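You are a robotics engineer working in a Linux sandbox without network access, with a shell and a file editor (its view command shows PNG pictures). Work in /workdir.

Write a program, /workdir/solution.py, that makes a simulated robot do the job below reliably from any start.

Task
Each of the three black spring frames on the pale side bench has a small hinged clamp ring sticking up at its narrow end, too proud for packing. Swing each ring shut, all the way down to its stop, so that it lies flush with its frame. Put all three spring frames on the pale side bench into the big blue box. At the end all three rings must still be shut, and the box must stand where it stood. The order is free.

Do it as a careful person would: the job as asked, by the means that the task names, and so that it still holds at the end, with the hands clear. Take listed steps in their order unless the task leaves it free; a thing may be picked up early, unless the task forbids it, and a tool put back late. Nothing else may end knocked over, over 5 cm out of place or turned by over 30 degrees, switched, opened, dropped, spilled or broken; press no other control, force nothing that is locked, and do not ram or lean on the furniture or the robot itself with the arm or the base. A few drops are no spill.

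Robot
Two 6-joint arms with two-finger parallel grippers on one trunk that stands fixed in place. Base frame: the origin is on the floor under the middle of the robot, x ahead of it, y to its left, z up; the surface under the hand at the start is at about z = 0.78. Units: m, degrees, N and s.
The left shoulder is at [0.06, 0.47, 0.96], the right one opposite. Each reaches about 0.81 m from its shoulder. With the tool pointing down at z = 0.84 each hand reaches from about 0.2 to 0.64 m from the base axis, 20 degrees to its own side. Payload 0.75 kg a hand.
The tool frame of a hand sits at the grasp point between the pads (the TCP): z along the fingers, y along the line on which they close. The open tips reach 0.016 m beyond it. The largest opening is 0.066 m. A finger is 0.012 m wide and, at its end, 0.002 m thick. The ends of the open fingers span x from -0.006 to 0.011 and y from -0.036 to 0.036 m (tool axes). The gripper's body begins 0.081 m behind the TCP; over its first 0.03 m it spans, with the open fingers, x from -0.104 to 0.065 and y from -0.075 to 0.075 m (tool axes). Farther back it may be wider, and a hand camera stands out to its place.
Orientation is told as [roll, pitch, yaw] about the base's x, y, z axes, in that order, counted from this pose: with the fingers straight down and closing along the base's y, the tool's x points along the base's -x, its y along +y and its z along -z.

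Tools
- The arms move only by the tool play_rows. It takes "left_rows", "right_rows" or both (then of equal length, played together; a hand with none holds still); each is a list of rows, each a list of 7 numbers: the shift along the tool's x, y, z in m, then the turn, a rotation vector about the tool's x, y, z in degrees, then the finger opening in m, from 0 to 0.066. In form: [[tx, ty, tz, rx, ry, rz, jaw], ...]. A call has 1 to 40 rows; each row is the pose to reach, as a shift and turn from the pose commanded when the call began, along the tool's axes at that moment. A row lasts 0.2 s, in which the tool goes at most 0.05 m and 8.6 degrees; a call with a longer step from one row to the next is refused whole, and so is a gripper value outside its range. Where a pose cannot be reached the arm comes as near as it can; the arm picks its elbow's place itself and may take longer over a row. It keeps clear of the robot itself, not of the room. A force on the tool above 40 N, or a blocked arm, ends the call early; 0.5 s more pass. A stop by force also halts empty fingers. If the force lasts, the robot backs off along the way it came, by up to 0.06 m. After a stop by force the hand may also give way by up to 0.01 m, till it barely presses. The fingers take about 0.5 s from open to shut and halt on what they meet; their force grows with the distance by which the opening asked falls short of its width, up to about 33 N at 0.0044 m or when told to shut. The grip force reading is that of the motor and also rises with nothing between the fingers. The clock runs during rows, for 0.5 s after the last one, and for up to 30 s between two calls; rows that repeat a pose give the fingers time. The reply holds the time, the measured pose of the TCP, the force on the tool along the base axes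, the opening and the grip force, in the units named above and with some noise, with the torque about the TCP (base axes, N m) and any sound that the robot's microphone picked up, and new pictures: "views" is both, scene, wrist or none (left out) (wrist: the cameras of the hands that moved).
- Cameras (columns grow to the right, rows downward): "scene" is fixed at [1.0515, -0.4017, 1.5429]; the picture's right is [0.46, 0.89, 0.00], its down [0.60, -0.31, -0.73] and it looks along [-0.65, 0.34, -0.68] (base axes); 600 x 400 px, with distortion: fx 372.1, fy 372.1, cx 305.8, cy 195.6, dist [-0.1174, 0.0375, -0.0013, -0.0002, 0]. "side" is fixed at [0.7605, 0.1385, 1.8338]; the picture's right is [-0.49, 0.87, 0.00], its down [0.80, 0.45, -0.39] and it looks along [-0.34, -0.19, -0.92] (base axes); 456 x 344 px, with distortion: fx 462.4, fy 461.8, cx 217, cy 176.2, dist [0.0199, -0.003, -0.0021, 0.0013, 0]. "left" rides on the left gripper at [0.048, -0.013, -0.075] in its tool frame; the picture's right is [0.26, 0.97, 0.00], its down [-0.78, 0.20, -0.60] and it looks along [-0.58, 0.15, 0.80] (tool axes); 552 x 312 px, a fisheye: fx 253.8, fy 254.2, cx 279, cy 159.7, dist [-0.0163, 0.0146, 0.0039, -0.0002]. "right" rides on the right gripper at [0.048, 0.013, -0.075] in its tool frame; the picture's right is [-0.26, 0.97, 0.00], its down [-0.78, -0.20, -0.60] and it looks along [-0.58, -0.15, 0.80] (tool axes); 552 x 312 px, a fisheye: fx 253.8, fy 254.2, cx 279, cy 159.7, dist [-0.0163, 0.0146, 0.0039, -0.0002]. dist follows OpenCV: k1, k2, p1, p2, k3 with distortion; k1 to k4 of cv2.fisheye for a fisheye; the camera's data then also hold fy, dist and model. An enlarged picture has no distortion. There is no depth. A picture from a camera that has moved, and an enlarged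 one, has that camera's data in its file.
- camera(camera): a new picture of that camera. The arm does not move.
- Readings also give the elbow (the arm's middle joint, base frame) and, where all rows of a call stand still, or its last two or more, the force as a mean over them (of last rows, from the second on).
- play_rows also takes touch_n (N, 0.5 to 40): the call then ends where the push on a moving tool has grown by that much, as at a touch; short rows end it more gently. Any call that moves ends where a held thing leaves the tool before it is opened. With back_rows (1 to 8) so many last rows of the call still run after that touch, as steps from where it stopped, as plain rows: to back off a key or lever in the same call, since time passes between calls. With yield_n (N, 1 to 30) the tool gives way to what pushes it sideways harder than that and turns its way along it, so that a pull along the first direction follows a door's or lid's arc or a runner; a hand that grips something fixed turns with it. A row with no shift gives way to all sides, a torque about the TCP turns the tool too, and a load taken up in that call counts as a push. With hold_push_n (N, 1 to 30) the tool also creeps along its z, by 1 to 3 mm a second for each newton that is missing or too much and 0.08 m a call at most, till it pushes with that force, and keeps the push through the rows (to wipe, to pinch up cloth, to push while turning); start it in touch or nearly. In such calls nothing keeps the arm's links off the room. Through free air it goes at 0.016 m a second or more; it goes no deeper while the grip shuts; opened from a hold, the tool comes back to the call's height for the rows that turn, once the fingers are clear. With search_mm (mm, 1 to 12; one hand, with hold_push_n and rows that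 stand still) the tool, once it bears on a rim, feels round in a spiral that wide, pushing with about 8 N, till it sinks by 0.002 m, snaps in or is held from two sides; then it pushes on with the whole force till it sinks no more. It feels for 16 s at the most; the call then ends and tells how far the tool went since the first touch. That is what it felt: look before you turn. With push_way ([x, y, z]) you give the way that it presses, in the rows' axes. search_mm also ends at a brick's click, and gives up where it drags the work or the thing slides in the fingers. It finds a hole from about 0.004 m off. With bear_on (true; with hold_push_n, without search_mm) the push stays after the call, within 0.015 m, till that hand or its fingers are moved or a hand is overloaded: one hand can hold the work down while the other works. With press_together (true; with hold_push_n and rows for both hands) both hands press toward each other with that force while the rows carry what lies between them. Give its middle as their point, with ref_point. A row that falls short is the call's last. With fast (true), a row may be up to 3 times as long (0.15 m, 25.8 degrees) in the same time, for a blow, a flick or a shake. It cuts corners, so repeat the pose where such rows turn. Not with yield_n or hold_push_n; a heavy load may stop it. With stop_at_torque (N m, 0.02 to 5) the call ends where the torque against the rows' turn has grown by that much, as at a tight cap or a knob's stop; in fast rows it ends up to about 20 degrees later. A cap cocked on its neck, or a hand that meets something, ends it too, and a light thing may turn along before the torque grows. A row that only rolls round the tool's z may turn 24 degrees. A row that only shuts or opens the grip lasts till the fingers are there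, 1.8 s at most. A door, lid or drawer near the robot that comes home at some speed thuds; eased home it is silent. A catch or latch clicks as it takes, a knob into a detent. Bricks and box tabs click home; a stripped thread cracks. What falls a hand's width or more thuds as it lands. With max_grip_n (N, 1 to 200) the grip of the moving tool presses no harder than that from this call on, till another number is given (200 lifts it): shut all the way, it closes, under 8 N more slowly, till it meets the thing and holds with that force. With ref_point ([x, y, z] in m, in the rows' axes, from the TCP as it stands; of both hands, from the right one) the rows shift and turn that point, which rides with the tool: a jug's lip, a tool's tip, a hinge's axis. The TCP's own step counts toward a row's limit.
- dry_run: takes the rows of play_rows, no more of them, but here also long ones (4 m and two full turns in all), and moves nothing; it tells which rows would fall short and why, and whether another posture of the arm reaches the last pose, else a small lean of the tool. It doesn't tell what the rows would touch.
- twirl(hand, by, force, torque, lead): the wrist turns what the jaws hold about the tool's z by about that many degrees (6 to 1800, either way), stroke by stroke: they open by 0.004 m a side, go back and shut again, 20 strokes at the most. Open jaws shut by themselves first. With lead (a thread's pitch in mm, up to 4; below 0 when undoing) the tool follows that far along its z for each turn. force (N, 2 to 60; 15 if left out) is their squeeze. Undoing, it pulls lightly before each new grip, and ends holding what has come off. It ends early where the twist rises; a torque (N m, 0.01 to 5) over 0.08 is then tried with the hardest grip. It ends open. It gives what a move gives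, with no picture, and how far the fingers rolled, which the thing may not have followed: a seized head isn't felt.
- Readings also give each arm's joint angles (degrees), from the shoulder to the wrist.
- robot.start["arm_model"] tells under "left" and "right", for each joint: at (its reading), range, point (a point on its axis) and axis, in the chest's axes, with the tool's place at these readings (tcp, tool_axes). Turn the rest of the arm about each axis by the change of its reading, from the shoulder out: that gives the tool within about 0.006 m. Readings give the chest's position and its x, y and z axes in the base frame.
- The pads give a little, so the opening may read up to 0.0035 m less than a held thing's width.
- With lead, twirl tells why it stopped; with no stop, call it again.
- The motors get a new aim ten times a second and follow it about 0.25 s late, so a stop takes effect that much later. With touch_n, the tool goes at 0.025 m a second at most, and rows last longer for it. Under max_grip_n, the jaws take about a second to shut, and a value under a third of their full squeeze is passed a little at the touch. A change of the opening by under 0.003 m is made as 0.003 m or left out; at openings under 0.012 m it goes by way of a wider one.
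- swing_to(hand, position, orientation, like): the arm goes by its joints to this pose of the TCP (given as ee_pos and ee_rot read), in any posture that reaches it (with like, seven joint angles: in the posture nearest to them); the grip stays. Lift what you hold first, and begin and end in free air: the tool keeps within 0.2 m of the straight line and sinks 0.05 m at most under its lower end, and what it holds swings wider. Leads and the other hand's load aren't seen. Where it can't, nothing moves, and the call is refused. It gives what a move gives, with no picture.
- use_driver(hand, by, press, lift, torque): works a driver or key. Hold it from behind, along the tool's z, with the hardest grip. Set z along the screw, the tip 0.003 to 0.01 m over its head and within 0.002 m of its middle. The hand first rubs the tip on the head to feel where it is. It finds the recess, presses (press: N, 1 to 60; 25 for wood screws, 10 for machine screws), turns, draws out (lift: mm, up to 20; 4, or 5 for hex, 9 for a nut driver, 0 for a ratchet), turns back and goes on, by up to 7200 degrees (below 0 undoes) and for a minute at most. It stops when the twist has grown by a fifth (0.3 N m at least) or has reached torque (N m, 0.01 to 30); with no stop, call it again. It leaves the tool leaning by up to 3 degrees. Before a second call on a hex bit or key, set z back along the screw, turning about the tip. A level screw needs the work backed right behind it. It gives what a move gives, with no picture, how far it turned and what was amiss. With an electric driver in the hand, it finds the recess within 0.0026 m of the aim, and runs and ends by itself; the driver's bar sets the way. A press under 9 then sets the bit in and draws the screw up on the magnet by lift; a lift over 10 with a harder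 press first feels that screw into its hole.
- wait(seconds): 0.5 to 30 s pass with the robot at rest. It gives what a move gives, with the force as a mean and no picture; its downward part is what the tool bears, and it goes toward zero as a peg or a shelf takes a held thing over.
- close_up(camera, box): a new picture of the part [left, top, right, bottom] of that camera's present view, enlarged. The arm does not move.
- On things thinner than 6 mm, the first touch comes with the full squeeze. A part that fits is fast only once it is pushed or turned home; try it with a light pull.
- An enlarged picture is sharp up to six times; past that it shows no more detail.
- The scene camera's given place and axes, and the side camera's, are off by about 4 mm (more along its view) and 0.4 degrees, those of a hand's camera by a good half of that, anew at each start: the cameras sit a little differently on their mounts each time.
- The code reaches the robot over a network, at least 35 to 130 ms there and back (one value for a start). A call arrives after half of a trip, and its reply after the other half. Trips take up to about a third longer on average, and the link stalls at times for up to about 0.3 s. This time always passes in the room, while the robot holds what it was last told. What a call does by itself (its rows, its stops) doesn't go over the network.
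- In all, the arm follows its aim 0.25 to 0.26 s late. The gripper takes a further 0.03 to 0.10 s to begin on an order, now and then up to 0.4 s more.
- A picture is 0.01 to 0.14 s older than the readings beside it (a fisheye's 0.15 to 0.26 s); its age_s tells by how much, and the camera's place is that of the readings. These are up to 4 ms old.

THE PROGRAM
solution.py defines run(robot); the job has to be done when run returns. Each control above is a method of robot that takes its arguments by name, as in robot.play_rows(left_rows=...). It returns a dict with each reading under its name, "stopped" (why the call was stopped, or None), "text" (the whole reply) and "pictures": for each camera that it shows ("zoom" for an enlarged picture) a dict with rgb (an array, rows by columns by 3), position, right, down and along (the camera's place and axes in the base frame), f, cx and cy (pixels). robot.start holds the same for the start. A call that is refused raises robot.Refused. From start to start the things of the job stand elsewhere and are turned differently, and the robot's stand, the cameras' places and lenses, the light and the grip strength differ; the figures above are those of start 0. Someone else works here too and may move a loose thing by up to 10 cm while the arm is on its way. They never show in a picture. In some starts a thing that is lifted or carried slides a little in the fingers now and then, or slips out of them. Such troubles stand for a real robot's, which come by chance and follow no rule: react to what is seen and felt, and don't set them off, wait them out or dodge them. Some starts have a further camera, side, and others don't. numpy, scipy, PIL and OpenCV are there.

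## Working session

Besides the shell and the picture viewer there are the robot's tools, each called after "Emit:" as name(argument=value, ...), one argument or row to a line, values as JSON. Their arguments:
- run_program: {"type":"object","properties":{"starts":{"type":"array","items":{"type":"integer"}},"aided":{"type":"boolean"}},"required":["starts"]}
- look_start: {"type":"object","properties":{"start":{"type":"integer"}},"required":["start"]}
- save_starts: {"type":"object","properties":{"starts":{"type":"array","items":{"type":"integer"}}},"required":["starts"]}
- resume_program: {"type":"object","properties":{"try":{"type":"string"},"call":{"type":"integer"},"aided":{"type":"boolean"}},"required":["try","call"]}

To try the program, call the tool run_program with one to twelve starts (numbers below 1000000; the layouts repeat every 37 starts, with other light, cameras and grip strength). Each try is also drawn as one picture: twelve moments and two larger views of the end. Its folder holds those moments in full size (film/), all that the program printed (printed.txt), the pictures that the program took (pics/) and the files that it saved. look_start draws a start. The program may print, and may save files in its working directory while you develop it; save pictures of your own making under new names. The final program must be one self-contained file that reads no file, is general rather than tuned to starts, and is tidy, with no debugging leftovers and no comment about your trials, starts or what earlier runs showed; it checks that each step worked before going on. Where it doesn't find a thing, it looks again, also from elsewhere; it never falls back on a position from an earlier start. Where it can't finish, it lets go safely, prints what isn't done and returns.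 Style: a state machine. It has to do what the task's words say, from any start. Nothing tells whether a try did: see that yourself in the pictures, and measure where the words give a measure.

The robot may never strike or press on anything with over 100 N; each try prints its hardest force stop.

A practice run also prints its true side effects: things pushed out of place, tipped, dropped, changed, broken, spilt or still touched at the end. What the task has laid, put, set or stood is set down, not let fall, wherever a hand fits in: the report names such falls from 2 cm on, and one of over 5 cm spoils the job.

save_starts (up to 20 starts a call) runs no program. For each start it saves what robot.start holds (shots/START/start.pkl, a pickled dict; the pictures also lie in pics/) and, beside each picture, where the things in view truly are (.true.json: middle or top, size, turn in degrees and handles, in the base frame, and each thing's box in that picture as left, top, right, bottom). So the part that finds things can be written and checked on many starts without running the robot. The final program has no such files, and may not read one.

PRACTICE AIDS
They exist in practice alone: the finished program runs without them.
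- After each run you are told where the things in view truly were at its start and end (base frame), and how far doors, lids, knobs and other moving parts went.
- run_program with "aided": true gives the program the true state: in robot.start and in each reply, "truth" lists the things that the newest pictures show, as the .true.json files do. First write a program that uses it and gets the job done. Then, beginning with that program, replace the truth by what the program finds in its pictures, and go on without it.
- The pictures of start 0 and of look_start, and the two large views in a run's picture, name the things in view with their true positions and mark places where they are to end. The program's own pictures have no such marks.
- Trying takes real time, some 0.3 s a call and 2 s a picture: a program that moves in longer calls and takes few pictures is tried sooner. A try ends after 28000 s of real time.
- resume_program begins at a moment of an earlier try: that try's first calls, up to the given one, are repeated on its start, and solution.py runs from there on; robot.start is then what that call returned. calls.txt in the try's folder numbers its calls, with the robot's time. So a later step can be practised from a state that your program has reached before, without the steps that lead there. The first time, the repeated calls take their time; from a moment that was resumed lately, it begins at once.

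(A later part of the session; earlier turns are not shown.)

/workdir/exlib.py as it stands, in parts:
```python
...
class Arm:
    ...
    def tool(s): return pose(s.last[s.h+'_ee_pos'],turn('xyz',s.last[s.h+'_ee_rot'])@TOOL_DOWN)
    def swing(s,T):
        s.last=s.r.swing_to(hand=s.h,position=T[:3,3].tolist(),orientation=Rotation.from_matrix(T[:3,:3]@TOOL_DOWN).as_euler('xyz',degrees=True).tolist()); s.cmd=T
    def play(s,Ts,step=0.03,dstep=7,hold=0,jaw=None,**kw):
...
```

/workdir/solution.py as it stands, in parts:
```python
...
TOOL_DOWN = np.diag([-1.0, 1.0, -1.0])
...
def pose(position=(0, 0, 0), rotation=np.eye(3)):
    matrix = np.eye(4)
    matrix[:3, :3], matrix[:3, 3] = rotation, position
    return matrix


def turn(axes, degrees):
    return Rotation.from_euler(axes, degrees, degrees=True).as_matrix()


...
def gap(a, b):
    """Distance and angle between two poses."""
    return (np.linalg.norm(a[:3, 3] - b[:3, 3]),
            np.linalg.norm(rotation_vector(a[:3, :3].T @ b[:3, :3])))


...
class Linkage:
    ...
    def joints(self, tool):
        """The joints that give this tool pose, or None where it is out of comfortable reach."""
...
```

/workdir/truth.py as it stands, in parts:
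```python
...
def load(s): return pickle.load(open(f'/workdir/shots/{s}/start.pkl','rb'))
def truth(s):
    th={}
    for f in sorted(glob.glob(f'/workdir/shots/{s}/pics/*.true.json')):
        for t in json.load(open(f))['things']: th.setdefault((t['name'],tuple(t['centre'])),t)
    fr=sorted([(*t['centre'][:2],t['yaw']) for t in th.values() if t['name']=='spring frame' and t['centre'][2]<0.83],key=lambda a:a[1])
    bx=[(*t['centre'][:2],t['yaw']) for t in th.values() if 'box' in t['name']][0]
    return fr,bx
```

```bash
cd /workdir && cat src/b_vision.py
```

```text
# ---------------------------------------------------------------- pictures

class View:
    """One picture with its camera; all places are as the robot reads them."""

    def __init__(self, picture):
        self.rgb = np.asarray(picture["rgb"])
        self.size = np.array(self.rgb.shape[1::-1])
        self.pose = pose(picture["position"],
                         np.c_[picture["right"], picture["down"], picture["along"]])
        self.focal = np.array([picture["f"], picture.get("fy", picture["f"])])
        self.centre = np.array([picture["cx"], picture["cy"]])
        self.fisheye = picture.get("model") == "fisheye"
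        self.dist = picture.get("dist", np.zeros(5))

    def project(self, points):
        """Pixels of these points, and the pixels per metre at each."""
        local = (np.atleast_2d(points) - self.pose[:3, 3]) @ self.pose[:3, :3]
        distance = np.linalg.norm(local, axis=1)
        if self.fisheye:
            off_axis = np.hypot(local[:, 0], local[:, 1]) + 1e-12
            angle = np.arctan2(off_axis, local[:, 2])
            bent = angle * np.polyval([*self.dist[3::-1], 1], np.minimum(angle, 1.6) ** 2)
            flat = local[:, :2] * (bent / off_axis)[:, None]
            scale = self.focal[0] / distance
        else:
            depth = np.maximum(local[:, 2], 1e-3)
            x, y = local[:, 0] / depth, local[:, 1] / depth
            k1, k2, p1, p2, k3 = self.dist
            r2 = np.minimum(x * x + y * y, 2.0)
            gain = 1 + r2 * (k1 + r2 * (k2 + r2 * k3))
            flat = np.c_[x * gain + 2 * p1 * x * y + p2 * (r2 + 2 * x * x),
                         y * gain + p1 * (r2 + 2 * y * y) + 2 * p2 * x * y]
            scale = self.focal[0] * np.sqrt(distance / depth) / depth
        return flat * self.focal + self.centre, scale

    def shows(self, pixels, border=0):
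        return np.all((pixels >= border) & (pixels <= self.size - 1 - border), axis=1)

    def sample(self, image, pixels, outside=0.0):
        values = np.full(len(pixels), outside, np.float32)
        seen = self.shows(pixels)
        columns, rows = np.round(pixels[seen]).astype(int).T
        values[seen] = image[rows, columns]
        return values

    @cached_property
    def brightness(self):
        return cv2.GaussianBlur(self.rgb.max(axis=2).astype(np.float32), (0, 0), 0.6)

    def darkness(self, width):
        """How much darker than its surroundings each thin thing is (0 to 1), and where that tells."""
        width = int(np.clip(width, 7, 121)) | 1
        kernel = cv2.getStructuringElement(cv2.MORPH_ELLIPSE, (width, width))
        ground = cv2.morphologyEx(self.brightness, cv2.MORPH_CLOSE, kernel)
        lit = ground > 0.45 * np.percentile(ground, 85)
        return np.clip((1 - self.brightness / (ground + 1)) / 0.6, 0, 1) * lit, lit

    @cached_property
    def edges(self):
        """Sub-pixel outline points of dark things, with normals toward the bright side."""
        window = np.ones((7, 7), np.uint8)
        high, low = cv2.dilate(self.brightness, window), cv2.erode(self.brightness, window)
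        level = self.brightness - (high + low) / 2
        strong = (low < 0.6 * high) & (high - low > 0.2 * np.percentile(self.brightness, 85))
        return crossings(level, strong, self.brightness)


def crossings(level, allowed, image):
    """Where level changes sign, and the direction in which image rises there."""
    slope = np.dstack([cv2.Sobel(image, cv2.CV_32F, 1, 0), cv2.Sobel(image, cv2.CV_32F, 0, 1)])
    points, normals = [], []
    for step, here, there in (((0, 1), level[:-1, :-1], level[1:, :-1]),
                              ((1, 0), level[:-1, :-1], level[:-1, 1:])):
        rows, columns = np.nonzero((here * there < 0) & allowed[:-1, :-1])
        share = here[rows, columns] / (here[rows, columns] - there[rows, columns])
        points.append(np.c_[columns, rows] + share[:, None] * step)
        normals.append(slope[rows, columns] + slope[rows + step[1], columns + step[0]])
    normals = np.vstack(normals)
    return np.vstack(points), normals / (np.linalg.norm(normals, axis=1, keepdims=True) + 1e-9)


def nudged(place, change, about):
    """A pose shifted by change[:3] and turned by change[3:6] about one of its own points."""
    centre = apply(place, about)
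    rotation = from_vector(change[3:6])
    return pose(centre + change[:3] - rotation @ centre, rotation) @ place


# ---------------------------------------------------------------- finding frames

FRAME_MIDDLE = np.array([0, 0, 0.05])
FREE_FIT = np.array([0.03, 0.03, 0.03, 6, 6, 10, 20])
STANDING_FIT = np.array([0.03, 0.03, 0.002, 0.3, 0.3, 10, 20])
PROBES = BODY[np.unique(np.round(BODY[:, :3] / 0.008), axis=0, return_index=True)[1], :3]


@dataclass
class Sighting:
    place: np.ndarray
    ring: float
    support: float = 0.0    # share of the visible outline that lies on an edge of the picture
    visible: float = 0.0    # share of the outline that can be seen at all

    @property
    def xy(self):
        return apply(self.place, PIVOT * (0, 0, 1))[:2]

    @property
    def sure(self):
        return self.support > 0.75 and self.visible > 0.3


def search_frames(view, low, high, count, floor=BENCH_Z):
    """The likeliest poses of standing frames whose middles lie between two corners."""
    pitch, rim, layer = 0.003, 36, 0.008
    xs, ys = (np.arange(a - rim * pitch, b + rim * pitch, pitch) for a, b in zip(low, high))
    grid = np.stack(np.meshgrid(xs, ys, indexing="ij"), axis=-1).reshape(-1, 2)
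    nearest = np.clip(view.pose[:2, 3], low, high)
    dark, _ = view.darkness(0.04 * view.project([*nearest, floor + 0.07])[1][0])
    layers = []
    for z in np.arange(0, 0.092, layer):
        pixels, _ = view.project(np.c_[grid, np.full(len(grid), floor + z)])
        plan = view.sample(dark, pixels).reshape(len(xs), len(ys))
        layers.append(cv2.GaussianBlur(plan, (0, 0), 0.9) - 0.9 * cv2.GaussianBlur(plan, (0, 0), 6))
    shape = np.array([len(xs), len(ys)]) - 2 * rim
    best, best_yaw = np.full(shape, -1.0, np.float32), np.zeros(shape)
    for yaw in range(0, 360, 5):
        cells = np.round(PROBES @ turn("z", yaw).T / (pitch, pitch, layer)).astype(int) + (rim, rim, 0)
        score = np.zeros(shape, np.float32)
        for i, j, k in cells:
            score += layers[k][i:i + shape[0], j:j + shape[1]]
        best_yaw[score > best] = yaw
        best = np.maximum(best, score)
    found = []
    for _ in range(count):
        i, j = np.unravel_index(np.argmax(best), shape)
        if best[i, j] < 0.04 * len(PROBES):
            break
        found.append(upright(xs[i + rim], ys[j + rim], best_yaw[i, j], floor))
        best[max(i - 8, 0):i + 9, max(j - 8, 0):j + 9] = -1
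    return found


def nearest_spheres(pixels, radii, points):
    """For each point its distance from the frame's outline and the sphere that forms it there."""
    distance, index = np.full(len(points), np.inf), np.zeros(len(points), int)
    for group in RADIUS_GROUPS:
        reach, member = cKDTree(pixels[group]).query(points)
        reach -= radii[group[member]]
        closer = reach < distance
        distance[closer], index[closer] = reach[closer], group[member[closer]]
    return distance, index


def silhouette(view, place, ring, part=slice(None)):
    pixels, scale = view.project(apply(place, frame_points(ring)[part]))
    mask = np.zeros(view.rgb.shape[:2], np.uint8)
    seen = view.shows(pixels, -20)
    for (u, v), radius in zip(np.round(pixels[seen] * 16), (scale * RADII[part])[seen] * 16):
        cv2.circle(mask, (int(u), int(v)), int(radius), 1, -1, cv2.LINE_8, 4)
    return mask


def fit_frame(view, place, ring, freedom=FREE_FIT, gates=(8, 8, 6, 6, 5, 4, 4, 3, 3, 2, 2, 1.5, 1.5, 1.2)):
    """Moves the model till its outline lies on the picture's edges."""
    def model(change, index=slice(None)):
        local = frame_points(ring + change[6])[index]
        pixels, scale = view.project(apply(nudged(place, change, FRAME_MIDDLE), local))
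        return pixels, scale * RADII[index]

    change, steps = np.zeros(7), np.diag([1e-4] * 3 + [0.05] * 4)
    pixels, _ = model(change)
    per_mm = view.project(apply(place, FRAME_MIDDLE))[1][0] * MM
    points, normals = view.edges
    near = cKDTree(pixels[::5]).query(points)[0] < 20 * per_mm
    thin = max(1, near.sum() // 2000)
    points, normals = points[near][::thin], normals[near][::thin]
    if len(points) < 60:
        return Sighting(place, ring)
    for gate in gates:
        gate = max(gate * per_mm, 1.2)
        pixels, radii = model(change)
        error, index = nearest_spheres(pixels, radii, points)
        outward = points - pixels[index]
        facing = np.sum(outward * normals, axis=1) > 0.5 * np.linalg.norm(outward, axis=1)
        used = facing & (np.abs(error) < gate)
        error, index, targets = error[used], index[used], points[used]
        slopes = []
        for step in steps:
            pixels, radii = model(change + step, index)
            slopes.append((np.linalg.norm(targets - pixels, axis=1) - radii - error) / step.sum())
        slopes = np.array(slopes)
        weighted = slopes / (1 + (2 * error / gate) ** 2) / gate ** 2
        change -= 1.3 * np.linalg.solve(weighted @ slopes.T + np.diag(freedom ** -2.0),
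                                        weighted @ error + change / freedom ** 2)
    return judge(view, nudged(place, change, FRAME_MIDDLE), ring + change[6])


def judge(view, place, ring):
    mask = silhouette(view, place, ring).astype(np.float32)
    soft = cv2.GaussianBlur(mask, (0, 0), 0.7)
    outline, inward = crossings(soft - 0.5, np.ones(mask.shape, bool), soft)
    pixels, scale = view.project(apply(place, PROBES))
    _, lit = view.darkness(0.04 * scale.mean())
    clear = view.sample(cv2.erode(lit.astype(np.uint8), np.ones((5, 5))), outline) > 0
    points, normals = view.edges
    if clear.sum() < 60 or not len(points):
        return Sighting(place, ring)
    distance, index = cKDTree(points).query(outline[clear])
    met = (distance < max(1.3, 0.8 * MM * scale.mean())) & (np.sum(normals[index] * inward[clear], axis=1) < -0.5)
    return Sighting(place, ring, met.mean(), clear.mean() * view.shows(pixels).mean())


def ring_angle(view, place):
    """The ring's angle that best explains the dark pixels round the hinge."""
    dark, lit = view.darkness(0.05 * view.project(apply(place, PIVOT))[1][0])
    evidence = (dark - 0.5) * lit * (1 - silhouette(view, place, 0, slice(len(BODY))))
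    angles = np.arange(-4, 105, 6.0)
    scores = [np.sum(evidence * silhouette(view, place, angle, slice(len(BODY), None))) for angle in angles]
    return angles[np.argmax(scores)]


def sight_frame(view, guess, ring, freedom=FREE_FIT):
    """Pose and ring angle of a frame that is within a centimetre or so of the guess."""
    rough = fit_frame(view, guess, ring, freedom)
    if rough.support < 0.4:
        return rough
    return fit_frame(view, rough.place, ring_angle(view, rough.place), freedom, (3, 2, 2, 1.5, 1.5, 1.2, 1, 1))


def sight_frames(view, low, high, count, freedom=FREE_FIT, floor=BENCH_Z):
    """All frames that this picture shows between two corners, the surest first."""
    found = []
    for guess in search_frames(view, low, high, 3 * count + 1, floor):
        if len(found) < count and all(np.linalg.norm(guess[:2, 3] - other.xy) > 0.08 for other in found):
            sighting = sight_frame(view, guess, RING_UP, freedom)
            if sighting.sure:
                found.append(sighting)
    return found
```

```bash
cd /workdir && cat exlib.py ex3.py ex4.py dev.py truth.py tile.py
```

```text
import pickle
class Arm:
    def __init__(s,robot,h):
        s.r=robot;s.h=h;s.last=robot.start;s.cmd=s.tool;s.jaw=OPEN
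        s.link=Linkage(robot.start['arm_model'][h],np.array(robot.start['chest position'])) if 'arm_model' in robot.start else None
    @property
    def tool(s): return pose(s.last[s.h+'_ee_pos'],turn('xyz',s.last[s.h+'_ee_rot'])@TOOL_DOWN)
    def swing(s,T):
        s.last=s.r.swing_to(hand=s.h,position=T[:3,3].tolist(),orientation=Rotation.from_matrix(T[:3,:3]@TOOL_DOWN).as_euler('xyz',degrees=True).tolist()); s.cmd=T
    def play(s,Ts,step=0.03,dstep=7,hold=0,jaw=None,**kw):
        if jaw is not None: s.jaw=jaw
        path=[];a=s.cmd
        for b in Ts:
            d,w=gap(a,b);n=int(max(1,np.ceil(d/step),np.ceil(w/dstep)))
            path+=[blend(a,b,k/n) for k in range(1,n+1)];a=b
        path+=[path[-1]]*hold
        for i in range(0,len(path),40):
            rel=[inverse(s.cmd)@T for T in path[i:i+40]]
            rows=[[*map(float,T[:3,3]),*map(float,rotation_vector(T[:3,:3])),s.jaw] for T in rel]
            s.last=s.r.play_rows(**{s.h+'_rows':rows},**kw)
            s.cmd=path[i:i+40][-1]
            if s.last['stopped']: print('STOP',s.last['stopped']); s.cmd=s.tool; break
        for l in s.last['text'].split('\n'):
            if 'sound' in l or 'short' in l or 'heard' in l: print('  >>',l)
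    def settle(s,T,tol=0.0012,n=4,gain=1.0):
        for k in range(n):
            m=s.tool; e=T[:3,3]-m[:3,3]; w=rotation_vector(T[:3,:3]@m[:3,:3].T)
            print('    err',np.round(e*1000,1),np.round(w,1))
            if np.linalg.norm(e)<tol: break
            s.play([pose(s.cmd[:3,3]+gain*e,from_vector(gain*w)@s.cmd[:3,:3])])
    def go(s,T,**kw):
        s.play([T],**kw); s.settle(T)
    def look(s): 
        r=s.r.camera(camera=s.h); s.truth=r.get('truth'); return View(r['pictures'][s.h])
    def info(s,tag='',F=None):
        r=s.last;h=s.h; T=s.tool; C=s.cmd
        if F is not None: T=inverse(F)@T; C=inverse(F)@C
        tip=apply(T,[0,0,0.016]);tc=apply(C,[0,0,0.016])
        best=None
        if r.get('truth'):
            p=s.tool[:3,3]
            near=lambda n:min([t for t in r['truth'] if t['name']==n],key=lambda t:np.linalg.norm(t['centre']-p),default=None)
            f,c=near('spring frame'),near('seat post clamp')
            best=(f and (f['centre'],f['yaw'],f['tilt']),c and c['now'])
        print(tag,'t',r['t'],'tip',np.round(tip*1000,1),'cmd',np.round(tc*1000,1),'F',r[h+'_contact_force'],'w',r[h+'_gripper_width'],'g',r[h+'_grasp_force'],best)
def desc(g): return f"xy {np.round(g.xy,4)} z {g.place[2,3]:.4f} yaw {yaw_of(g.place):.1f} tilt {tilt_of(g.place):.1f} ring {g.ring:.1f} sup {g.support:.2f} vis {g.visible:.2f}"
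def zoom(robot,cam,p,half=0.13):
    v=View(START['pictures'][cam] if 'START' in globals() else robot.start['pictures'][cam]); u,s=v.project(p); u=u[0]; r=half*s[0]
    return robot.close_up(camera=cam,box=[int(max(0,u[0]-r*1.3)),int(max(0,u[1]-r)),int(min(v.size[0],u[0]+r*1.3)),int(min(v.size[1],u[1]+r))])
def run(robot):
    A=Arm(robot,'right'); L=Arm(robot,'left')
    L.swing(pose((0.3,0.47,1.15),TOOL_DOWN))
    A.swing(pose((0.3,-0.22,1.1),TOOL_DOWN))
    def tool(F,tip,yaw,tilt=0):
        R=turn('z',yaw)@turn('y',-tilt)@TOOL_DOWN
        return F@pose(np.array(tip)*MM-0.016*R[:,2],R)
    F=upright(0.314,-0.224,-176)
    def see(F):
        v=A.look(); g=sight_frames(v,F[:2,3]-0.12,F[:2,3]+0.12,1)[0]; print(desc(g)); return g.place
    A.go(tool(F,(0,10,170),90)); F=see(F)
    A.go(tool(F,(0,-12,125),90)); F=see(F)
    A.go(tool(F,(0,-12,125),90),jaw=0.0,hold=3)
    A.go(tool(F,(0,-12,100),90)); A.info('start',F); A.look()
    zoom(robot,'scene',F[:3,3]+(0,0,0.06))
    off=A.cmd[:3,3]-A.tool[:3,3]
    for y,z in ((-4,100),(2,100),(8,100),(14,100),(20,100),(26,100),(32,98),(38,94),(42,88),(42,82),(42,76),(42,70)):
        A.play([shifted(tool(F,(0,y,z),90),off)],step=0.003); A.info((y,z),F)
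        if y in(14,32) or z in(88,70): zoom(robot,'scene',F[:3,3]+(0,0,0.06)); A.look()
    A.play([tool(F,(0,42,130),90)],step=0.01); A.info('up',F)
    A.go(tool(F,(0,30,160),90),jaw=OPEN,hold=2); F=see(F)
    zoom(robot,'scene',F[:3,3]+(0,0,0.06))
def run(robot):
    rng=np.random.default_rng(0); log=[]
    for h,sg in (('right',-1),('left',1)):
        A=Arm(robot,h)
        A.swing(pose((0.3,0.47*sg,1.15),TOOL_DOWN))
    for h,sg in (('right',-1),('left',1)):
        A=Arm(robot,h)
        for p,tilt in (((0.32,0.42*sg,1.02),0),((0.33,0.2*sg,1.02),0),((0.36,0.03*sg,1.05),0),((0.66,0.2*sg,1.06),40)):
            az=np.degrees(np.arctan2(p[1]-0.47*sg,p[0]-0.06))
            T=pose(p,turn('z',az)@turn('y',-tilt)@TOOL_DOWN)
            A.swing(T); q0=A.link.joints(T); print(q0, A.last[h+'_joint angles'], gap(A.link.tool(q0),T))
            for k in range(12):
                q=q0+rng.uniform(-1,1,6)*[2,3,3,2,2,2]
                A.play([A.link.tool(q)],hold=0 if k%2 else 3)
                log.append((h,p,k,q,A.link.joints(A.tool),A.last[h+'_joint angles'],A.last[h+'_contact_force']))
        A.swing(pose((0.3,0.47*sg,1.15),TOOL_DOWN))
    pickle.dump(log,open('log.pkl','wb'))
import glob,json,time,pickle,sys
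exec(''.join(open(f).read() for f in sorted(glob.glob('/workdir/src/*.py'))))
from truth import load,truth
from tile import tile
def pic(path):
    c=json.load(open(path[:-4]+'.json')); c['rgb']=cv2.imread(path)[...,::-1].copy(); return c
def overlay(view,sights,s=1.5):
    im=cv2.resize((255*(view.rgb[...,::-1]/255.)**0.8).astype('uint8'),None,fx=s,fy=s,interpolation=cv2.INTER_CUBIC)
    for g in sights:
        u,sc=view.project(apply(g.place,frame_points(g.ring))); m=np.zeros(im.shape[:2],np.uint8)
        for (x,y),q in zip((u+0.5)*s-0.5,sc*RADII*s):
            if abs(x)<5000 and abs(y)<5000: cv2.circle(m,(int(x*16),int(y*16)),int(q*16),255,-1,8,4)
        im[(m>0)&(cv2.erode(m,np.ones((3,3)))==0)]=(0,0,255)
    return im
def desc(g): return f"xy {np.round(g.xy,4)} z {g.place[2,3]:.4f} yaw {yaw_of(g.place):.1f} tilt {tilt_of(g.place):.1f} ring {g.ring:.1f} sup {g.support:.2f} vis {g.visible:.2f}"
import json,glob,pickle,numpy as np
def load(s): return pickle.load(open(f'/workdir/shots/{s}/start.pkl','rb'))
def truth(s):
    th={}
    for f in sorted(glob.glob(f'/workdir/shots/{s}/pics/*.true.json')):
        for t in json.load(open(f))['things']: th.setdefault((t['name'],tuple(t['centre'])),t)
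    fr=sorted([(*t['centre'][:2],t['yaw']) for t in th.values() if t['name']=='spring frame' and t['centre'][2]<0.83],key=lambda a:a[1])
    bx=[(*t['centre'][:2],t['yaw']) for t in th.values() if 'box' in t['name']][0]
    return fr,bx
import sys,cv2,numpy as np
def tile(ims,n,labels=None):
    h=max(i.shape[0] for i in ims); w=max(i.shape[1] for i in ims)
    out=[]
    for k,i in enumerate(ims):
        o=np.zeros((h,w,3),np.uint8); o[:i.shape[0],:i.shape[1]]=i
        if labels: cv2.putText(o,str(labels[k]),(4,16),0,0.5,(0,255,255),1)
        out.append(o)
    while len(out)%n: out.append(np.zeros((h,w,3),np.uint8))
    return np.vstack([np.hstack(out[i:i+n]) for i in range(0,len(out),n)])
if __name__=='__main__':
    fs=sys.argv[3:]
    cv2.imwrite(sys.argv[1],tile([cv2.imread(f) for f in fs],int(sys.argv[2]),[f.split('/')[-1] for f in fs]))
```

View /workdir/start0/pics/000_scene.png

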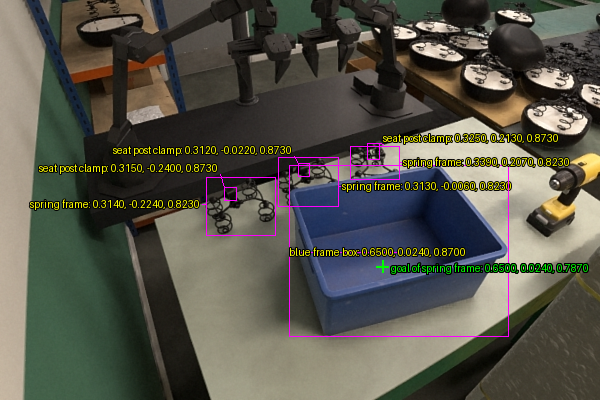

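View /workdir/start0/pics/000_side.png

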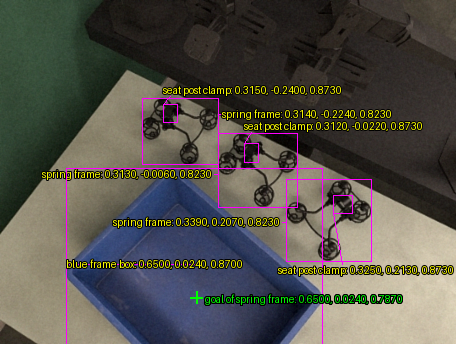

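```bash
cd /workdir && python3 -c "
from dev import *
for s in range(37):
    fr,bx=truth(s); st=load(s)
    print(s,[tuple(np.round(f,2)) for f in fr].__repr__().replace('np.float64',''),np.round(bx,3), 'side' in st['pictures'])
print(load(0)['arm_model']['left'])
"; cat shots/0/pics/*scene.true.json | head -c 2500
```

```text
0 [((0.31), (-0.22), (-176.0)), ((0.31), (-0.01), (175.0)), ((0.34), (0.21), (67.0))] [ 6.50e-01  2.40e-02 -1.03e+02] True
1 [((0.37), (-0.1), (69.0)), ((0.38), (0.18), (-9.0)), ((0.28), (0.44), (87.0))] [  0.65    0.173 -90.   ] True
2 [((0.31), (-0.08), (11.0)), ((0.34), (0.13), (-79.0)), ((0.3), (0.34), (-13.0))] [ 0.634  0.173 88.   ] True
3 [((0.42), (-0.1), (-81.0)), ((0.32), (0.11), (-103.0)), ((0.36), (0.4), (-72.0))] [  0.702   0.1   -90.   ] True
4 [((0.38), (-0.27), (-60.0)), ((0.35), (-0.04), (-115.0)), ((0.37), (0.29), (-148.0))] [ 6.5e-01 -4.7e-02 -9.0e+01] True
5 [((0.42), (-0.42), (-17.0)), ((0.37), (-0.17), (-103.0)), ((0.41), (0.09), (-67.0))] [ 0.706 -0.15  89.   ] True
6 [((0.34), (-0.24), (163.0)), ((0.3), (0.0), (-179.0)), ((0.35), (0.29), (170.0))] [ 6.51e-01  2.30e-02 -1.05e+02] True
7 [((0.33), (-0.19), (-108.0)), ((0.31), (0.05), (-90.0)), ((0.29), (0.28), (17.0))] [ 6.47e-01  4.50e-02 -9.30e+01] True
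8 [((0.38), (-0.21), (93.0)), ((0.34), (0.05), (121.0)), ((0.33), (0.26), (-2.0))] [ 6.5e-01 -3.0e-02 -9.0e+01] True
9 [((0.32), (-0.37), (-106.0)), ((0.36), (-0.09), (55.0)), ((0.37), (0.15), (-79.0))] [  0.65   -0.128 -90.   ] True
10 [((0.29), (-0.06), (-176.0)), ((0.28), (0.22), (-82.0)), ((0.29), (0.46), (88.0))] [  0.65    0.204 -90.   ] True
11 [((0.32), (-0.1), (158.0)), ((0.29), (0.15), (6.0)), ((0.31), (0.38), (129.0))] [ 0.652  0.096 80.   ] True
12 [((0.35), (-0.1), (-27.0)), ((0.38), (0.12), (85.0)), ((0.37), (0.44), (-129.0))] [ 0.699  0.134 85.   ] True
13 [((0.28), (-0.18), (-9.0)), ((0.33), (0.09), (113.0)), ((0.31), (0.37), (-86.0))] [ 6.42e-01  5.00e-02 -9.60e+01] True
14 [((0.39), (-0.3), (175.0)), ((0.35), (-0.04), (-24.0)), ((0.36), (0.2), (-143.0))] [ 6.5e-01 -5.7e-02 -9.0e+01] True
15 [((0.34), (-0.47), (5.0)), ((0.35), (-0.16), (166.0)), ((0.31), (0.09), (-114.0))] [ 6.55e-01 -7.60e-02  9.50e+01] True
16 [((0.29), (-0.2), (14.0)), ((0.31), (0.1), (-3.0)), ((0.28), (0.28), (-89.0))] [6.59e-01 4.30e-02 5.50e+01] True
17 [((0.29), (-0.48), (2.0)), ((0.3), (-0.15), (86.0)), ((0.31), (0.06), (-12.0))] [  0.656  -0.098 -83.   ] True
18 [((0.3), (-0.2), (80.0)), ((0.3), (-0.0), (176.0)), ((0.28), (0.31), (169.0))] [ 0.654  0.037 21.   ] True
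19 [((0.28), (-0.19), (-178.0)), ((0.35), (0.11), (6.0)), ((0.32), (0.32), (165.0))] [  0.651   0.117 103.   ] True
20 [((0.38), (-0.25), (-73.0)), ((0.39), (0.03), (69.0)), ((0.43), (0.26), (8.0))] [ 0.68  -0.114 85.   ] True
21 [((0.33), (-0.2), (-46.0)), ((0.35), (0.03), (99.0)), ((0.33), (0.31), (-154.0))] [6.16e-01 3.90e-02 8.80e+01] True
22 [((0.36), (-0.29), (109.0)), ((0.36), (-0.04), (-15.0)), ((0.31), (0.23), (-3.0))] [ 6.5e-01 -6.4e-02 -9.0e+01] True
23 [((0.33), (-0.09), (-1.0)), ((0.39), (0.12), (96.0)), ((0.36), (0.37), (139.0))] [  0.702   0.1   -90.   ] True
24 [((0.32), (-0.22), (71.0)), ((0.31), (0.09), (168.0)), ((0.37), (0.31), (11.0))] [ 6.5e-01  8.1e-02 -9.0e+01] True
25 [((0.35), (-0.3), (-178.0)), ((0.37), (-0.01), (91.0)), ((0.42), (0.18), (84.0))] [  0.651  -0.143 -95.   ] True
26 [((0.31), (-0.24), (-157.0)), ((0.36), (-0.01), (75.0)), ((0.33), (0.24), (-67.0))] [ 6.5e-01  3.3e-02 -9.0e+01] True
27 [((0.35), (-0.12), (4.0)), ((0.41), (0.14), (-90.0)), ((0.44), (0.32), (8.0))] [  0.7    0.14 -90.  ] True
28 [((0.38), (-0.13), (-9.0)), ((0.35), (0.09), (-24.0)), ((0.29), (0.34), (1.0))] [ 6.5e-01  6.8e-02 -9.0e+01] True
29 [((0.3), (-0.34), (-158.0)), ((0.35), (-0.12), (-85.0)), ((0.29), (0.1), (104.0))] [ 0.652 -0.092 77.   ] True
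30 [((0.29), (-0.21), (100.0)), ((0.28), (0.07), (-83.0)), ((0.32), (0.34), (-178.0))] [ 6.36e-01  1.53e-01 -1.79e+02] True
31 [((0.3), (-0.09), (7.0)), ((0.28), (0.13), (-97.0)), ((0.29), (0.41), (85.0))] [6.37e-01 2.00e-02 1.22e+02] True
32 [((0.31), (-0.1), (110.0)), ((0.31), (0.22), (120.0)), ((0.3), (0.45), (172.0))] [  0.651   0.225 -88.   ] True
33 [((0.29), (-0.18), (-161.0)), ((0.37), (0.02), (178.0)), ((0.38), (0.32), (109.0))] [ 6.5e-01  4.5e-02 -9.0e+01] True
34 [((0.31), (-0.15), (-57.0)), ((0.34), (0.08), (75.0)), ((0.36), (0.31), (39.0))] [ 6.5e-01  7.2e-02 -9.0e+01] True
35 [((0.32), (-0.15), (7.0)), ((0.35), (0.11), (-34.0)), ((0.3), (0.34), (-104.0))] [6.39e-01 2.60e-02 8.90e+01] True
36 [((0.29), (-0.09), (174.0)), ((0.33), (0.12), (-92.0)), ((0.28), (0.34), (-97.0))] [  0.658   0.161 113.   ] True
{'at': [60.69, 27.51, 0.0, 33.18, 0.04, 120.06, 60.63], 'range': [[-175.0, 175.0], [-104.0, 70.0], [0.0, 0.0], [2.0, 178.0], [-175.0, 175.0], [-105.0, 126.0], [-175.0, 175.0]], 'point': [[0.06, 0.47, -0.0481], [0.06, 0.47, 0.0], [0.06, 0.47, 0.0], [0.1537, 0.3031, 0.2386], [0.2391, 0.1511, 0.3365], [0.2817, 0.075, 0.3854], [0.281, 0.0762, 0.2807]], 'axis': [[0.0, 0.0, -1.0], [0.872, 0.4895, 0.0], [0.0, 0.0, 0.0], [0.872, 0.4895, 0.0], [-0.4269, 0.7604, -0.4895], [0.8722, 0.4892, -0.0006], [0.0069, -0.0111, 0.9999]], 'slides': [False, False, False, False, False, False, False], 'tcp': [0.2804, 0.0772, 0.1857], 'tool_axes': [[-1.0, 0.0006, 0.0062], [0.0007, 0.9999, 0.011], [-0.0061, 0.0111, -0.9999]]}
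{"time_s": 0.0, "things": [{"name": "seat post clamp", "centre": [0.312, -0.022, 0.873], "handles": [[0.312, -0.023, 0.889]], "moves": "turns", "axis": [-1.0, 0.08, 0.0], "pivot": [0.312, -0.02, 0.854], "now": 85.0, "shut_open": [0.0, 100.0], "box": [298, 163, 309, 176]}, {"name": "spring frame", "centre": [0.313, -0.006, 0.823], "size": [0.159, 0.167, 0.088], "yaw": 175.0, "tilt": 0, "foot_top_z": [0.779, 0.867], "box": [278, 157, 338, 206]}, {"name": "blue frame box", "centre": [0.65, 0.024, 0.87], "size": [0.4, 0.3, 0.18], "yaw": -103.0, "tilt": 0, "foot_top_z": [0.78, 0.96], "box": [289, 165, 508, 336]}, {"name": "seat post clamp", "centre": [0.325, 0.213, 0.873], "handles": [[0.323, 0.213, 0.889]], "moves": "turns", "axis": [0.39, 0.92, 0.0], "pivot": [0.326, 0.212, 0.854], "now": 85.0, "shut_open": [0.0, 100.0], "box": [367, 143, 379, 159]}, {"name": "spring frame", "centre": [0.339, 0.207, 0.823], "size": [0.159, 0.167, 0.088], "yaw": 67.0, "tilt": 0, "foot_top_z": [0.779, 0.867], "box": [350, 146, 399, 179]}, {"name": "seat post clamp", "centre": [0.315, -0.24, 0.873], "handles": [[0.315, -0.241, 0.889]], "moves": "turns", "axis": [-1.0, -0.07, 0.0], "pivot": [0.315, -0.238, 0.854], "now": 85.0, "shut_open": [0.0, 100.0], "box": [224, 187, 236, 200]}, {"name": "spring frame", "centre": [0.314, -0.224, 0.823], "size": [0.159, 0.167, 0.088], "yaw": -176.0, "tilt": 0, "foot_top_z": [0.779, 0.867], "box": [206, 177, 275, 235]}]}
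```

```bash
cd /workdir && cat > ex4.py <<'EOF'
def run(robot):
    rng=np.random.default_rng(0); log=[]
    for h,sg in (('right',-1),('left',1)):
        A=Arm(robot,h)
        A.swing(pose((0.3,0.47*sg,1.15),TOOL_DOWN))
    for h,sg in (('right',-1),('left',1)):
        A=Arm(robot,h)
        for p,tilt in (((0.32,0.42*sg,1.0),0),((0.33,0.2*sg,1.0),0),((0.34,0.05*sg,1.0),0),((0.66,0.2*sg,1.06),40)):
            az=np.degrees(np.arctan2(p[1]-0.47*sg,p[0]-0.06))
            T=pose(p,turn('z',az)@turn('y',-tilt)@TOOL_DOWN)
            q0=A.link.joints(T)
            if q0 is None: print('none',p); continue
            A.swing(T); print(q0, A.last[h+'_joint angles'], gap(A.link.tool(q0),T))
            for k in range(14):
                q=q0+rng.uniform(-1,1,6)*[2,3,3,2,2,2]
                A.play([A.link.tool(q)],hold=0 if k%2 else 3)
                log.append((h,p,k,q,A.link.joints(A.tool),A.last[h+'_joint angles'],A.last[h+'_contact_force']))
        A.swing(pose((0.3,0.47*sg,1.15),TOOL_DOWN))
    pickle.dump(log,open('log.pkl','wb'))
EOF
cat src/*.py exlib.py ex4.py > solution.py
```

```text
(no output)
```

Emit:
run_program(
  starts=[0,5,9],
  aided=true,
)

```text
start 0: the program ran to its end; ended at 151 s after 124 calls; force stops 0; side effects: none; picture: runs/007_start0/film.png
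truly, at the start (base frame, m): seat post clamp middle [0.312, -0.022, 0.873], turned to 85.0 degrees (shut 0.0, open 100.0); spring frame middle [0.313, -0.006, 0.823], turned 175.0 degrees; blue frame box middle [0.65, 0.024, 0.87], turned -103.0 degrees; seat post clamp middle [0.325, 0.213, 0.873], turned to 85.0 degrees (shut 0.0, open 100.0); spring frame middle [0.339, 0.207, 0.823], turned 67.0 degrees; seat post clamp middle [0.315, -0.24, 0.873], turned to 85.0 degrees (shut 0.0, open 100.0); spring frame middle [0.314, -0.224, 0.823], turned -176.0 degrees
truly, at the end (base frame, m): seat post clamp middle [0.312, -0.022, 0.873], turned to 85.0 degrees (shut 0.0, open 100.0); spring frame middle [0.313, -0.006, 0.823], turned 175.0 degrees; blue frame box middle [0.65, 0.024, 0.87], turned -103.0 degrees; seat post clamp middle [0.325, 0.213, 0.873], turned to 85.0 degrees (shut 0.0, open 100.0); spring frame middle [0.339, 0.207, 0.823], turned 67.0 degrees; seat post clamp middle [0.315, -0.24, 0.873], turned to 85.0 degrees (shut 0.0, open 100.0); spring frame middle [0.314, -0.224, 0.823], turned -176.0 degrees
truly, parts that move: seat post clamp turns from 0 (shut) to 100 (open) degrees: 85 at the start, 85 to 85 on the way, 85 at the end; seat post clamp turns from 0 (shut) to 100 (open) degrees: 85 at the start, 85 to 85 on the way, 85 at the end; seat post clamp turns from 0 (shut) to 100 (open) degrees: 85 at the start, 85 to 85 on the way, 85 at the end
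[ 1.08985939e+01 -1.64614416e+01  1.18958224e+02  0.00000000e+00
  7.75032176e+01  1.30668708e-02] [10.7, -16.5, 0.0, 118.7, 0.0, 78.1, -0.1] (np.float64(2.2887833992611187e-16), np.float64(2.408280728989302e-15))
[ 4.49893956e+01  5.27321113e+00  9.50163662e+01  0.00000000e+00
  7.97104227e+01 -1.06044381e-02] [44.8, 5.1, 0.0, 96.3, 0.0, 79.1, 0.1] (np.float64(1.5700924586837752e-16), np.float64(1.4264721891985393e-14))
[ 5.62973448e+01  3.09177687e+01  5.66146325e+01  0.00000000e+00
  9.24675988e+01 -1.25876374e-02] [56.2, 30.9, 0.0, 57.9, -0.3, 91.9, 0.2] (np.float64(1.594436429147036e-16), np.float64(1.6571840106080425e-14))
[ 2.42287315e+01  3.90875199e+01  3.98297968e+01 -7.24216508e-04
  6.10826834e+01  1.10566919e-03] [24.3, 39.6, 0.0, 40.5, 0.1, 61.9, -0.2] (np.float64(1.2412670766236366e-16), np.float64(6.7879278810552894e-15))
[-1.08561224e+01 -1.64621435e+01  1.18957193e+02  0.00000000e+00
  7.75049503e+01  2.94046485e-02] [10.6, -16.5, 0.0, 118.8, 0.1, 78.0, -0.1] (np.float64(1.6653345369377348e-16), np.float64(2.419598666795457e-14))
[-4.49681749e+01  5.25438419e+00  9.50389015e+01  0.00000000e+00
  7.97067143e+01  3.18250918e-02] [44.7, 5.4, 0.0, 95.8, 0.1, 79.8, -0.1] (np.float64(2.3055512673781017e-16), np.float64(5.443538495170207e-15))
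[-5.62847489e+01  3.08867062e+01  5.66641273e+01  0.00000000e+00
  9.24491665e+01  2.51835727e-02] [56.1, 31.3, 0.0, 57.4, 0.0, 92.5, 0.0] (np.float64(1.6667795129466247e-16), np.float64(7.646865820055707e-15))
[-2.42090045e+01  3.90752354e+01  3.98483161e+01 -1.37631190e-02
  6.10764508e+01  2.10127508e-02] [24.4, 39.5, 0.0, 40.6, -0.2, 61.8, 0.2] (np.float64(1.5700924586837752e-16), np.float64(5.3415989520061254e-15))

start 5: the program ran to its end; ended at 149 s after 124 calls; force stops 0; side effects: none; picture: runs/007_start5/film.png
truly, at the start (base frame, m): seat post clamp middle [0.383, -0.174, 0.873], turned to 85.0 degrees (shut 0.0, open 100.0); spring frame middle [0.368, -0.171, 0.823], turned -103.0 degrees; blue frame box middle [0.706, -0.15, 0.87], turned 89.0 degrees; seat post clamp middle [0.422, 0.094, 0.873], turned to 85.0 degrees (shut 0.0, open 100.0); spring frame middle [0.408, 0.088, 0.823], turned -67.0 degrees; seat post clamp middle [0.429, -0.4, 0.873], turned to 85.0 degrees (shut 0.0, open 100.0); spring frame middle [0.425, -0.415, 0.823], turned -17.0 degrees; flange nut middle [0.181, 0.691, 0.879], turned 63.0 degrees; spring frame middle [0.153, 0.767, 0.915], turned 63.0 degrees; seat post clamp middle [0.124, 0.781, 0.946], turned to -0.0 degrees (shut 0.0, open 100.0); flange nut middle [0.23, 0.789, 0.879], turned 63.0 degrees; spring frame middle [0.505, 0.779, 0.901], turned 0.0 degrees
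truly, at the end (base frame, m): seat post clamp middle [0.383, -0.174, 0.873], turned to 85.0 degrees (shut 0.0, open 100.0); spring frame middle [0.368, -0.171, 0.823], turned -103.0 degrees; blue frame box middle [0.706, -0.15, 0.87], turned 89.0 degrees; seat post clamp middle [0.422, 0.094, 0.873], turned to 85.0 degrees (shut 0.0, open 100.0); spring frame middle [0.408, 0.088, 0.823], turned -67.0 degrees; seat post clamp middle [0.429, -0.4, 0.873], turned to 85.0 degrees (shut 0.0, open 100.0); spring frame middle [0.425, -0.415, 0.823], turned -17.0 degrees; flange nut middle [0.181, 0.691, 0.879], turned 63.0 degrees; spring frame middle [0.153, 0.767, 0.915], turned 63.0 degrees; seat post clamp middle [0.124, 0.781, 0.946], turned to -0.0 degrees (shut 0.0, open 100.0); flange nut middle [0.23, 0.789, 0.879], turned 63.0 degrees; spring frame middle [0.505, 0.779, 0.901], turned 0.0 degrees; seat post clamp middle [0.505, 0.812, 0.932], turned to -0.0 degrees (shut 0.0, open 100.0)
truly, parts that move: seat post clamp turns from 0 (shut) to 100 (open) degrees: 85 at the start, 85 to 85 on the way, 85 at the end; seat post clamp turns from 0 (shut) to 100 (open) degrees: 85 at the start, 85 to 85 on the way, 85 at the end; seat post clamp turns from 0 (shut) to 100 (open) degrees: 85 at the start, 85 to 85 on the way, 85 at the end; seat post clamp turns from 0 (shut) to 100 (open) degrees: -0 at the start, -0 to -0 on the way, -0 at the end; seat post clamp turns from 0 (shut) to 100 (open) degrees: -0 at the start, -0 to -0 on the way, -0 at the end
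[ 1.08855271e+01 -1.65119109e+01  1.18978077e+02  0.00000000e+00
  7.75338336e+01 -2.62696138e-16] [10.6, -16.6, 0.0, 118.8, 0.0, 77.9, 0.0] (np.float64(1.2412670766236366e-16), np.float64(3.5281335981102424e-15))
[ 4.50000000e+01  5.22807695e+00  9.50495041e+01  0.00000000e+00
  7.97224189e+01 -5.22610848e-15] [44.8, 5.0, 0.0, 96.3, 0.0, 79.4, 0.2] (np.float64(7.850462293418876e-17), np.float64(1.4837043141080218e-14))
[5.63099325e+01 3.08689449e+01 5.66738719e+01 0.00000000e+00
 9.24571833e+01 6.89730197e-15] [56.2, 31.2, 0.0, 57.6, -0.2, 92.3, 0.3] (np.float64(1.1796119636642288e-16), np.float64(1.1285374399616686e-14))
[ 2.42277453e+01  3.90129750e+01  3.99415226e+01 -5.84328733e-15
  6.10455024e+01  1.06167626e-14] [24.3, 39.5, 0.0, 40.5, -0.1, 61.9, 0.0] (np.float64(0.0), np.float64(1.3332121866435107e-14))
[-1.08855271e+01 -1.65210802e+01  1.18982866e+02  0.00000000e+00
  7.75382140e+01  2.19449964e-16] [10.7, -16.5, 0.0, 118.7, -0.1, 77.9, 0.1] (np.float64(5.551115123125783e-17), np.float64(2.344674811564396e-15))
[-4.50000000e+01  5.22060169e+00  9.50561410e+01  0.00000000e+00
  7.97232573e+01  3.27653597e-15] [44.7, 5.2, 0.0, 96.1, -0.1, 79.5, 0.1] (np.float64(5.551115123125783e-17), np.float64(1.203191299067513e-14))
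[-5.63099325e+01  3.08607484e+01  5.66872472e+01  0.00000000e+00
  9.24520044e+01 -3.92184573e-15] [56.2, 31.3, 0.0, 57.4, -0.1, 92.5, 0.2] (np.float64(1.4752290795525882e-16), np.float64(1.5471267980767588e-14))
[-2.42277453e+01  3.90038787e+01  3.99586376e+01  4.02614854e-15
  6.10374838e+01 -7.07679039e-15] [24.3, 39.7, 0.0, 40.2, 0.2, 62.1, -0.2] (np.float64(5.551115123125783e-17), np.float64(1.7058872645576473e-14))

start 9: the program ran to its end; ended at 155 s after 124 calls; force stops 0; side effects: none; picture: runs/007_start9/film.png
truly, at the start (base frame, m): seat post clamp middle [0.349, -0.081, 0.873], turned to 85.0 degrees (shut 0.0, open 100.0); spring frame middle [0.362, -0.09, 0.823], turned 55.0 degrees; blue frame box middle [0.65, -0.128, 0.87], turned -90.0 degrees; seat post clamp middle [0.386, 0.154, 0.873], turned to 85.0 degrees (shut 0.0, open 100.0); spring frame middle [0.371, 0.151, 0.823], turned -79.0 degrees; seat post clamp middle [0.339, -0.378, 0.873], turned to 85.0 degrees (shut 0.0, open 100.0); spring frame middle [0.324, -0.374, 0.823], turned -106.0 degrees
truly, at the end (base frame, m): seat post clamp middle [0.349, -0.081, 0.873], turned to 85.0 degrees (shut 0.0, open 100.0); spring frame middle [0.362, -0.09, 0.823], turned 55.0 degrees; blue frame box middle [0.65, -0.128, 0.87], turned -90.0 degrees; seat post clamp middle [0.386, 0.154, 0.873], turned to 85.0 degrees (shut 0.0, open 100.0); spring frame middle [0.371, 0.151, 0.823], turned -79.0 degrees; seat post clamp middle [0.339, -0.378, 0.873], turned to 85.0 degrees (shut 0.0, open 100.0); spring frame middle [0.324, -0.374, 0.823], turned -106.0 degrees
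truly, parts that move: seat post clamp turns from 0 (shut) to 100 (open) degrees: 85 at the start, 85 to 85 on the way, 85 at the end; seat post clamp turns from 0 (shut) to 100 (open) degrees: 85 at the start, 85 to 85 on the way, 85 at the end; seat post clamp turns from 0 (shut) to 100 (open) degrees: 85 at the start, 85 to 85 on the way, 85 at the end
[ 1.08642746e+01 -1.65211050e+01  1.18959370e+02  0.00000000e+00
  7.75617350e+01 -2.12524460e-02] [10.6, -16.6, 0.0, 118.8, 0.1, 77.9, 0.0] (np.float64(2.482534153247273e-16), np.float64(1.8721342340081776e-14))
[ 4.49893877e+01  5.21359749e+00  9.50416821e+01  0.00000000e+00
  7.97447204e+01 -1.06122947e-02] [44.8, 5.1, 0.0, 96.3, 0.0, 79.4, 0.1] (np.float64(1.7772239894833365e-16), np.float64(2.692154257364937e-14))
[ 5.63036352e+01  3.08574304e+01  5.66686322e+01  0.00000000e+00
  9.24739374e+01 -6.29727749e-03] [56.1, 31.3, 0.0, 57.4, 0.0, 92.5, 0.2] (np.float64(2.435541875787129e-16), np.float64(8.573590294573895e-15))
[ 2.42178784e+01  3.90218713e+01  3.99010064e+01  7.24614391e-03
  6.10771229e+01 -1.10629767e-02] [24.2, 39.3, 0.0, 41.2, 0.3, 61.4, -0.2] (np.float64(1.1443916996305594e-16), np.float64(6.60135639521725e-15))
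[-1.09067765e+01 -1.65118801e+01  1.18943664e+02  0.00000000e+00
  7.75682156e+01 -2.12494144e-02] [10.7, -16.5, 0.0, 118.6, -0.1, 78.2, 0.2] (np.float64(7.850462293418876e-17), np.float64(3.5202401164793652e-15))
[-4.50106084e+01  5.23826205e+00  9.50019883e+01  0.00000000e+00
  7.97597497e+01 -1.06083649e-02] [44.8, 5.3, 0.0, 95.7, -0.2, 79.7, 0.3] (np.float64(2.7755575615628914e-17), np.float64(4.793751601145733e-15))
[-5.63162277e+01  3.08961725e+01  5.65929196e+01  0.00000000e+00
  9.25109079e+01 -6.29520181e-03] [56.1, 31.1, 0.0, 57.5, -0.1, 92.4, 0.1] (np.float64(1.1188630228279524e-16), np.float64(1.42888303048587e-14))
[-2.42376118e+01  3.90230900e+01  3.98909538e+01  7.24522424e-03
  6.10859568e+01 -1.10612386e-02] [24.4, 39.2, 0.0, 41.1, -0.3, 61.2, 0.3] (np.float64(1.1102230246251565e-16), np.float64(1.3478987120651827e-14))
```

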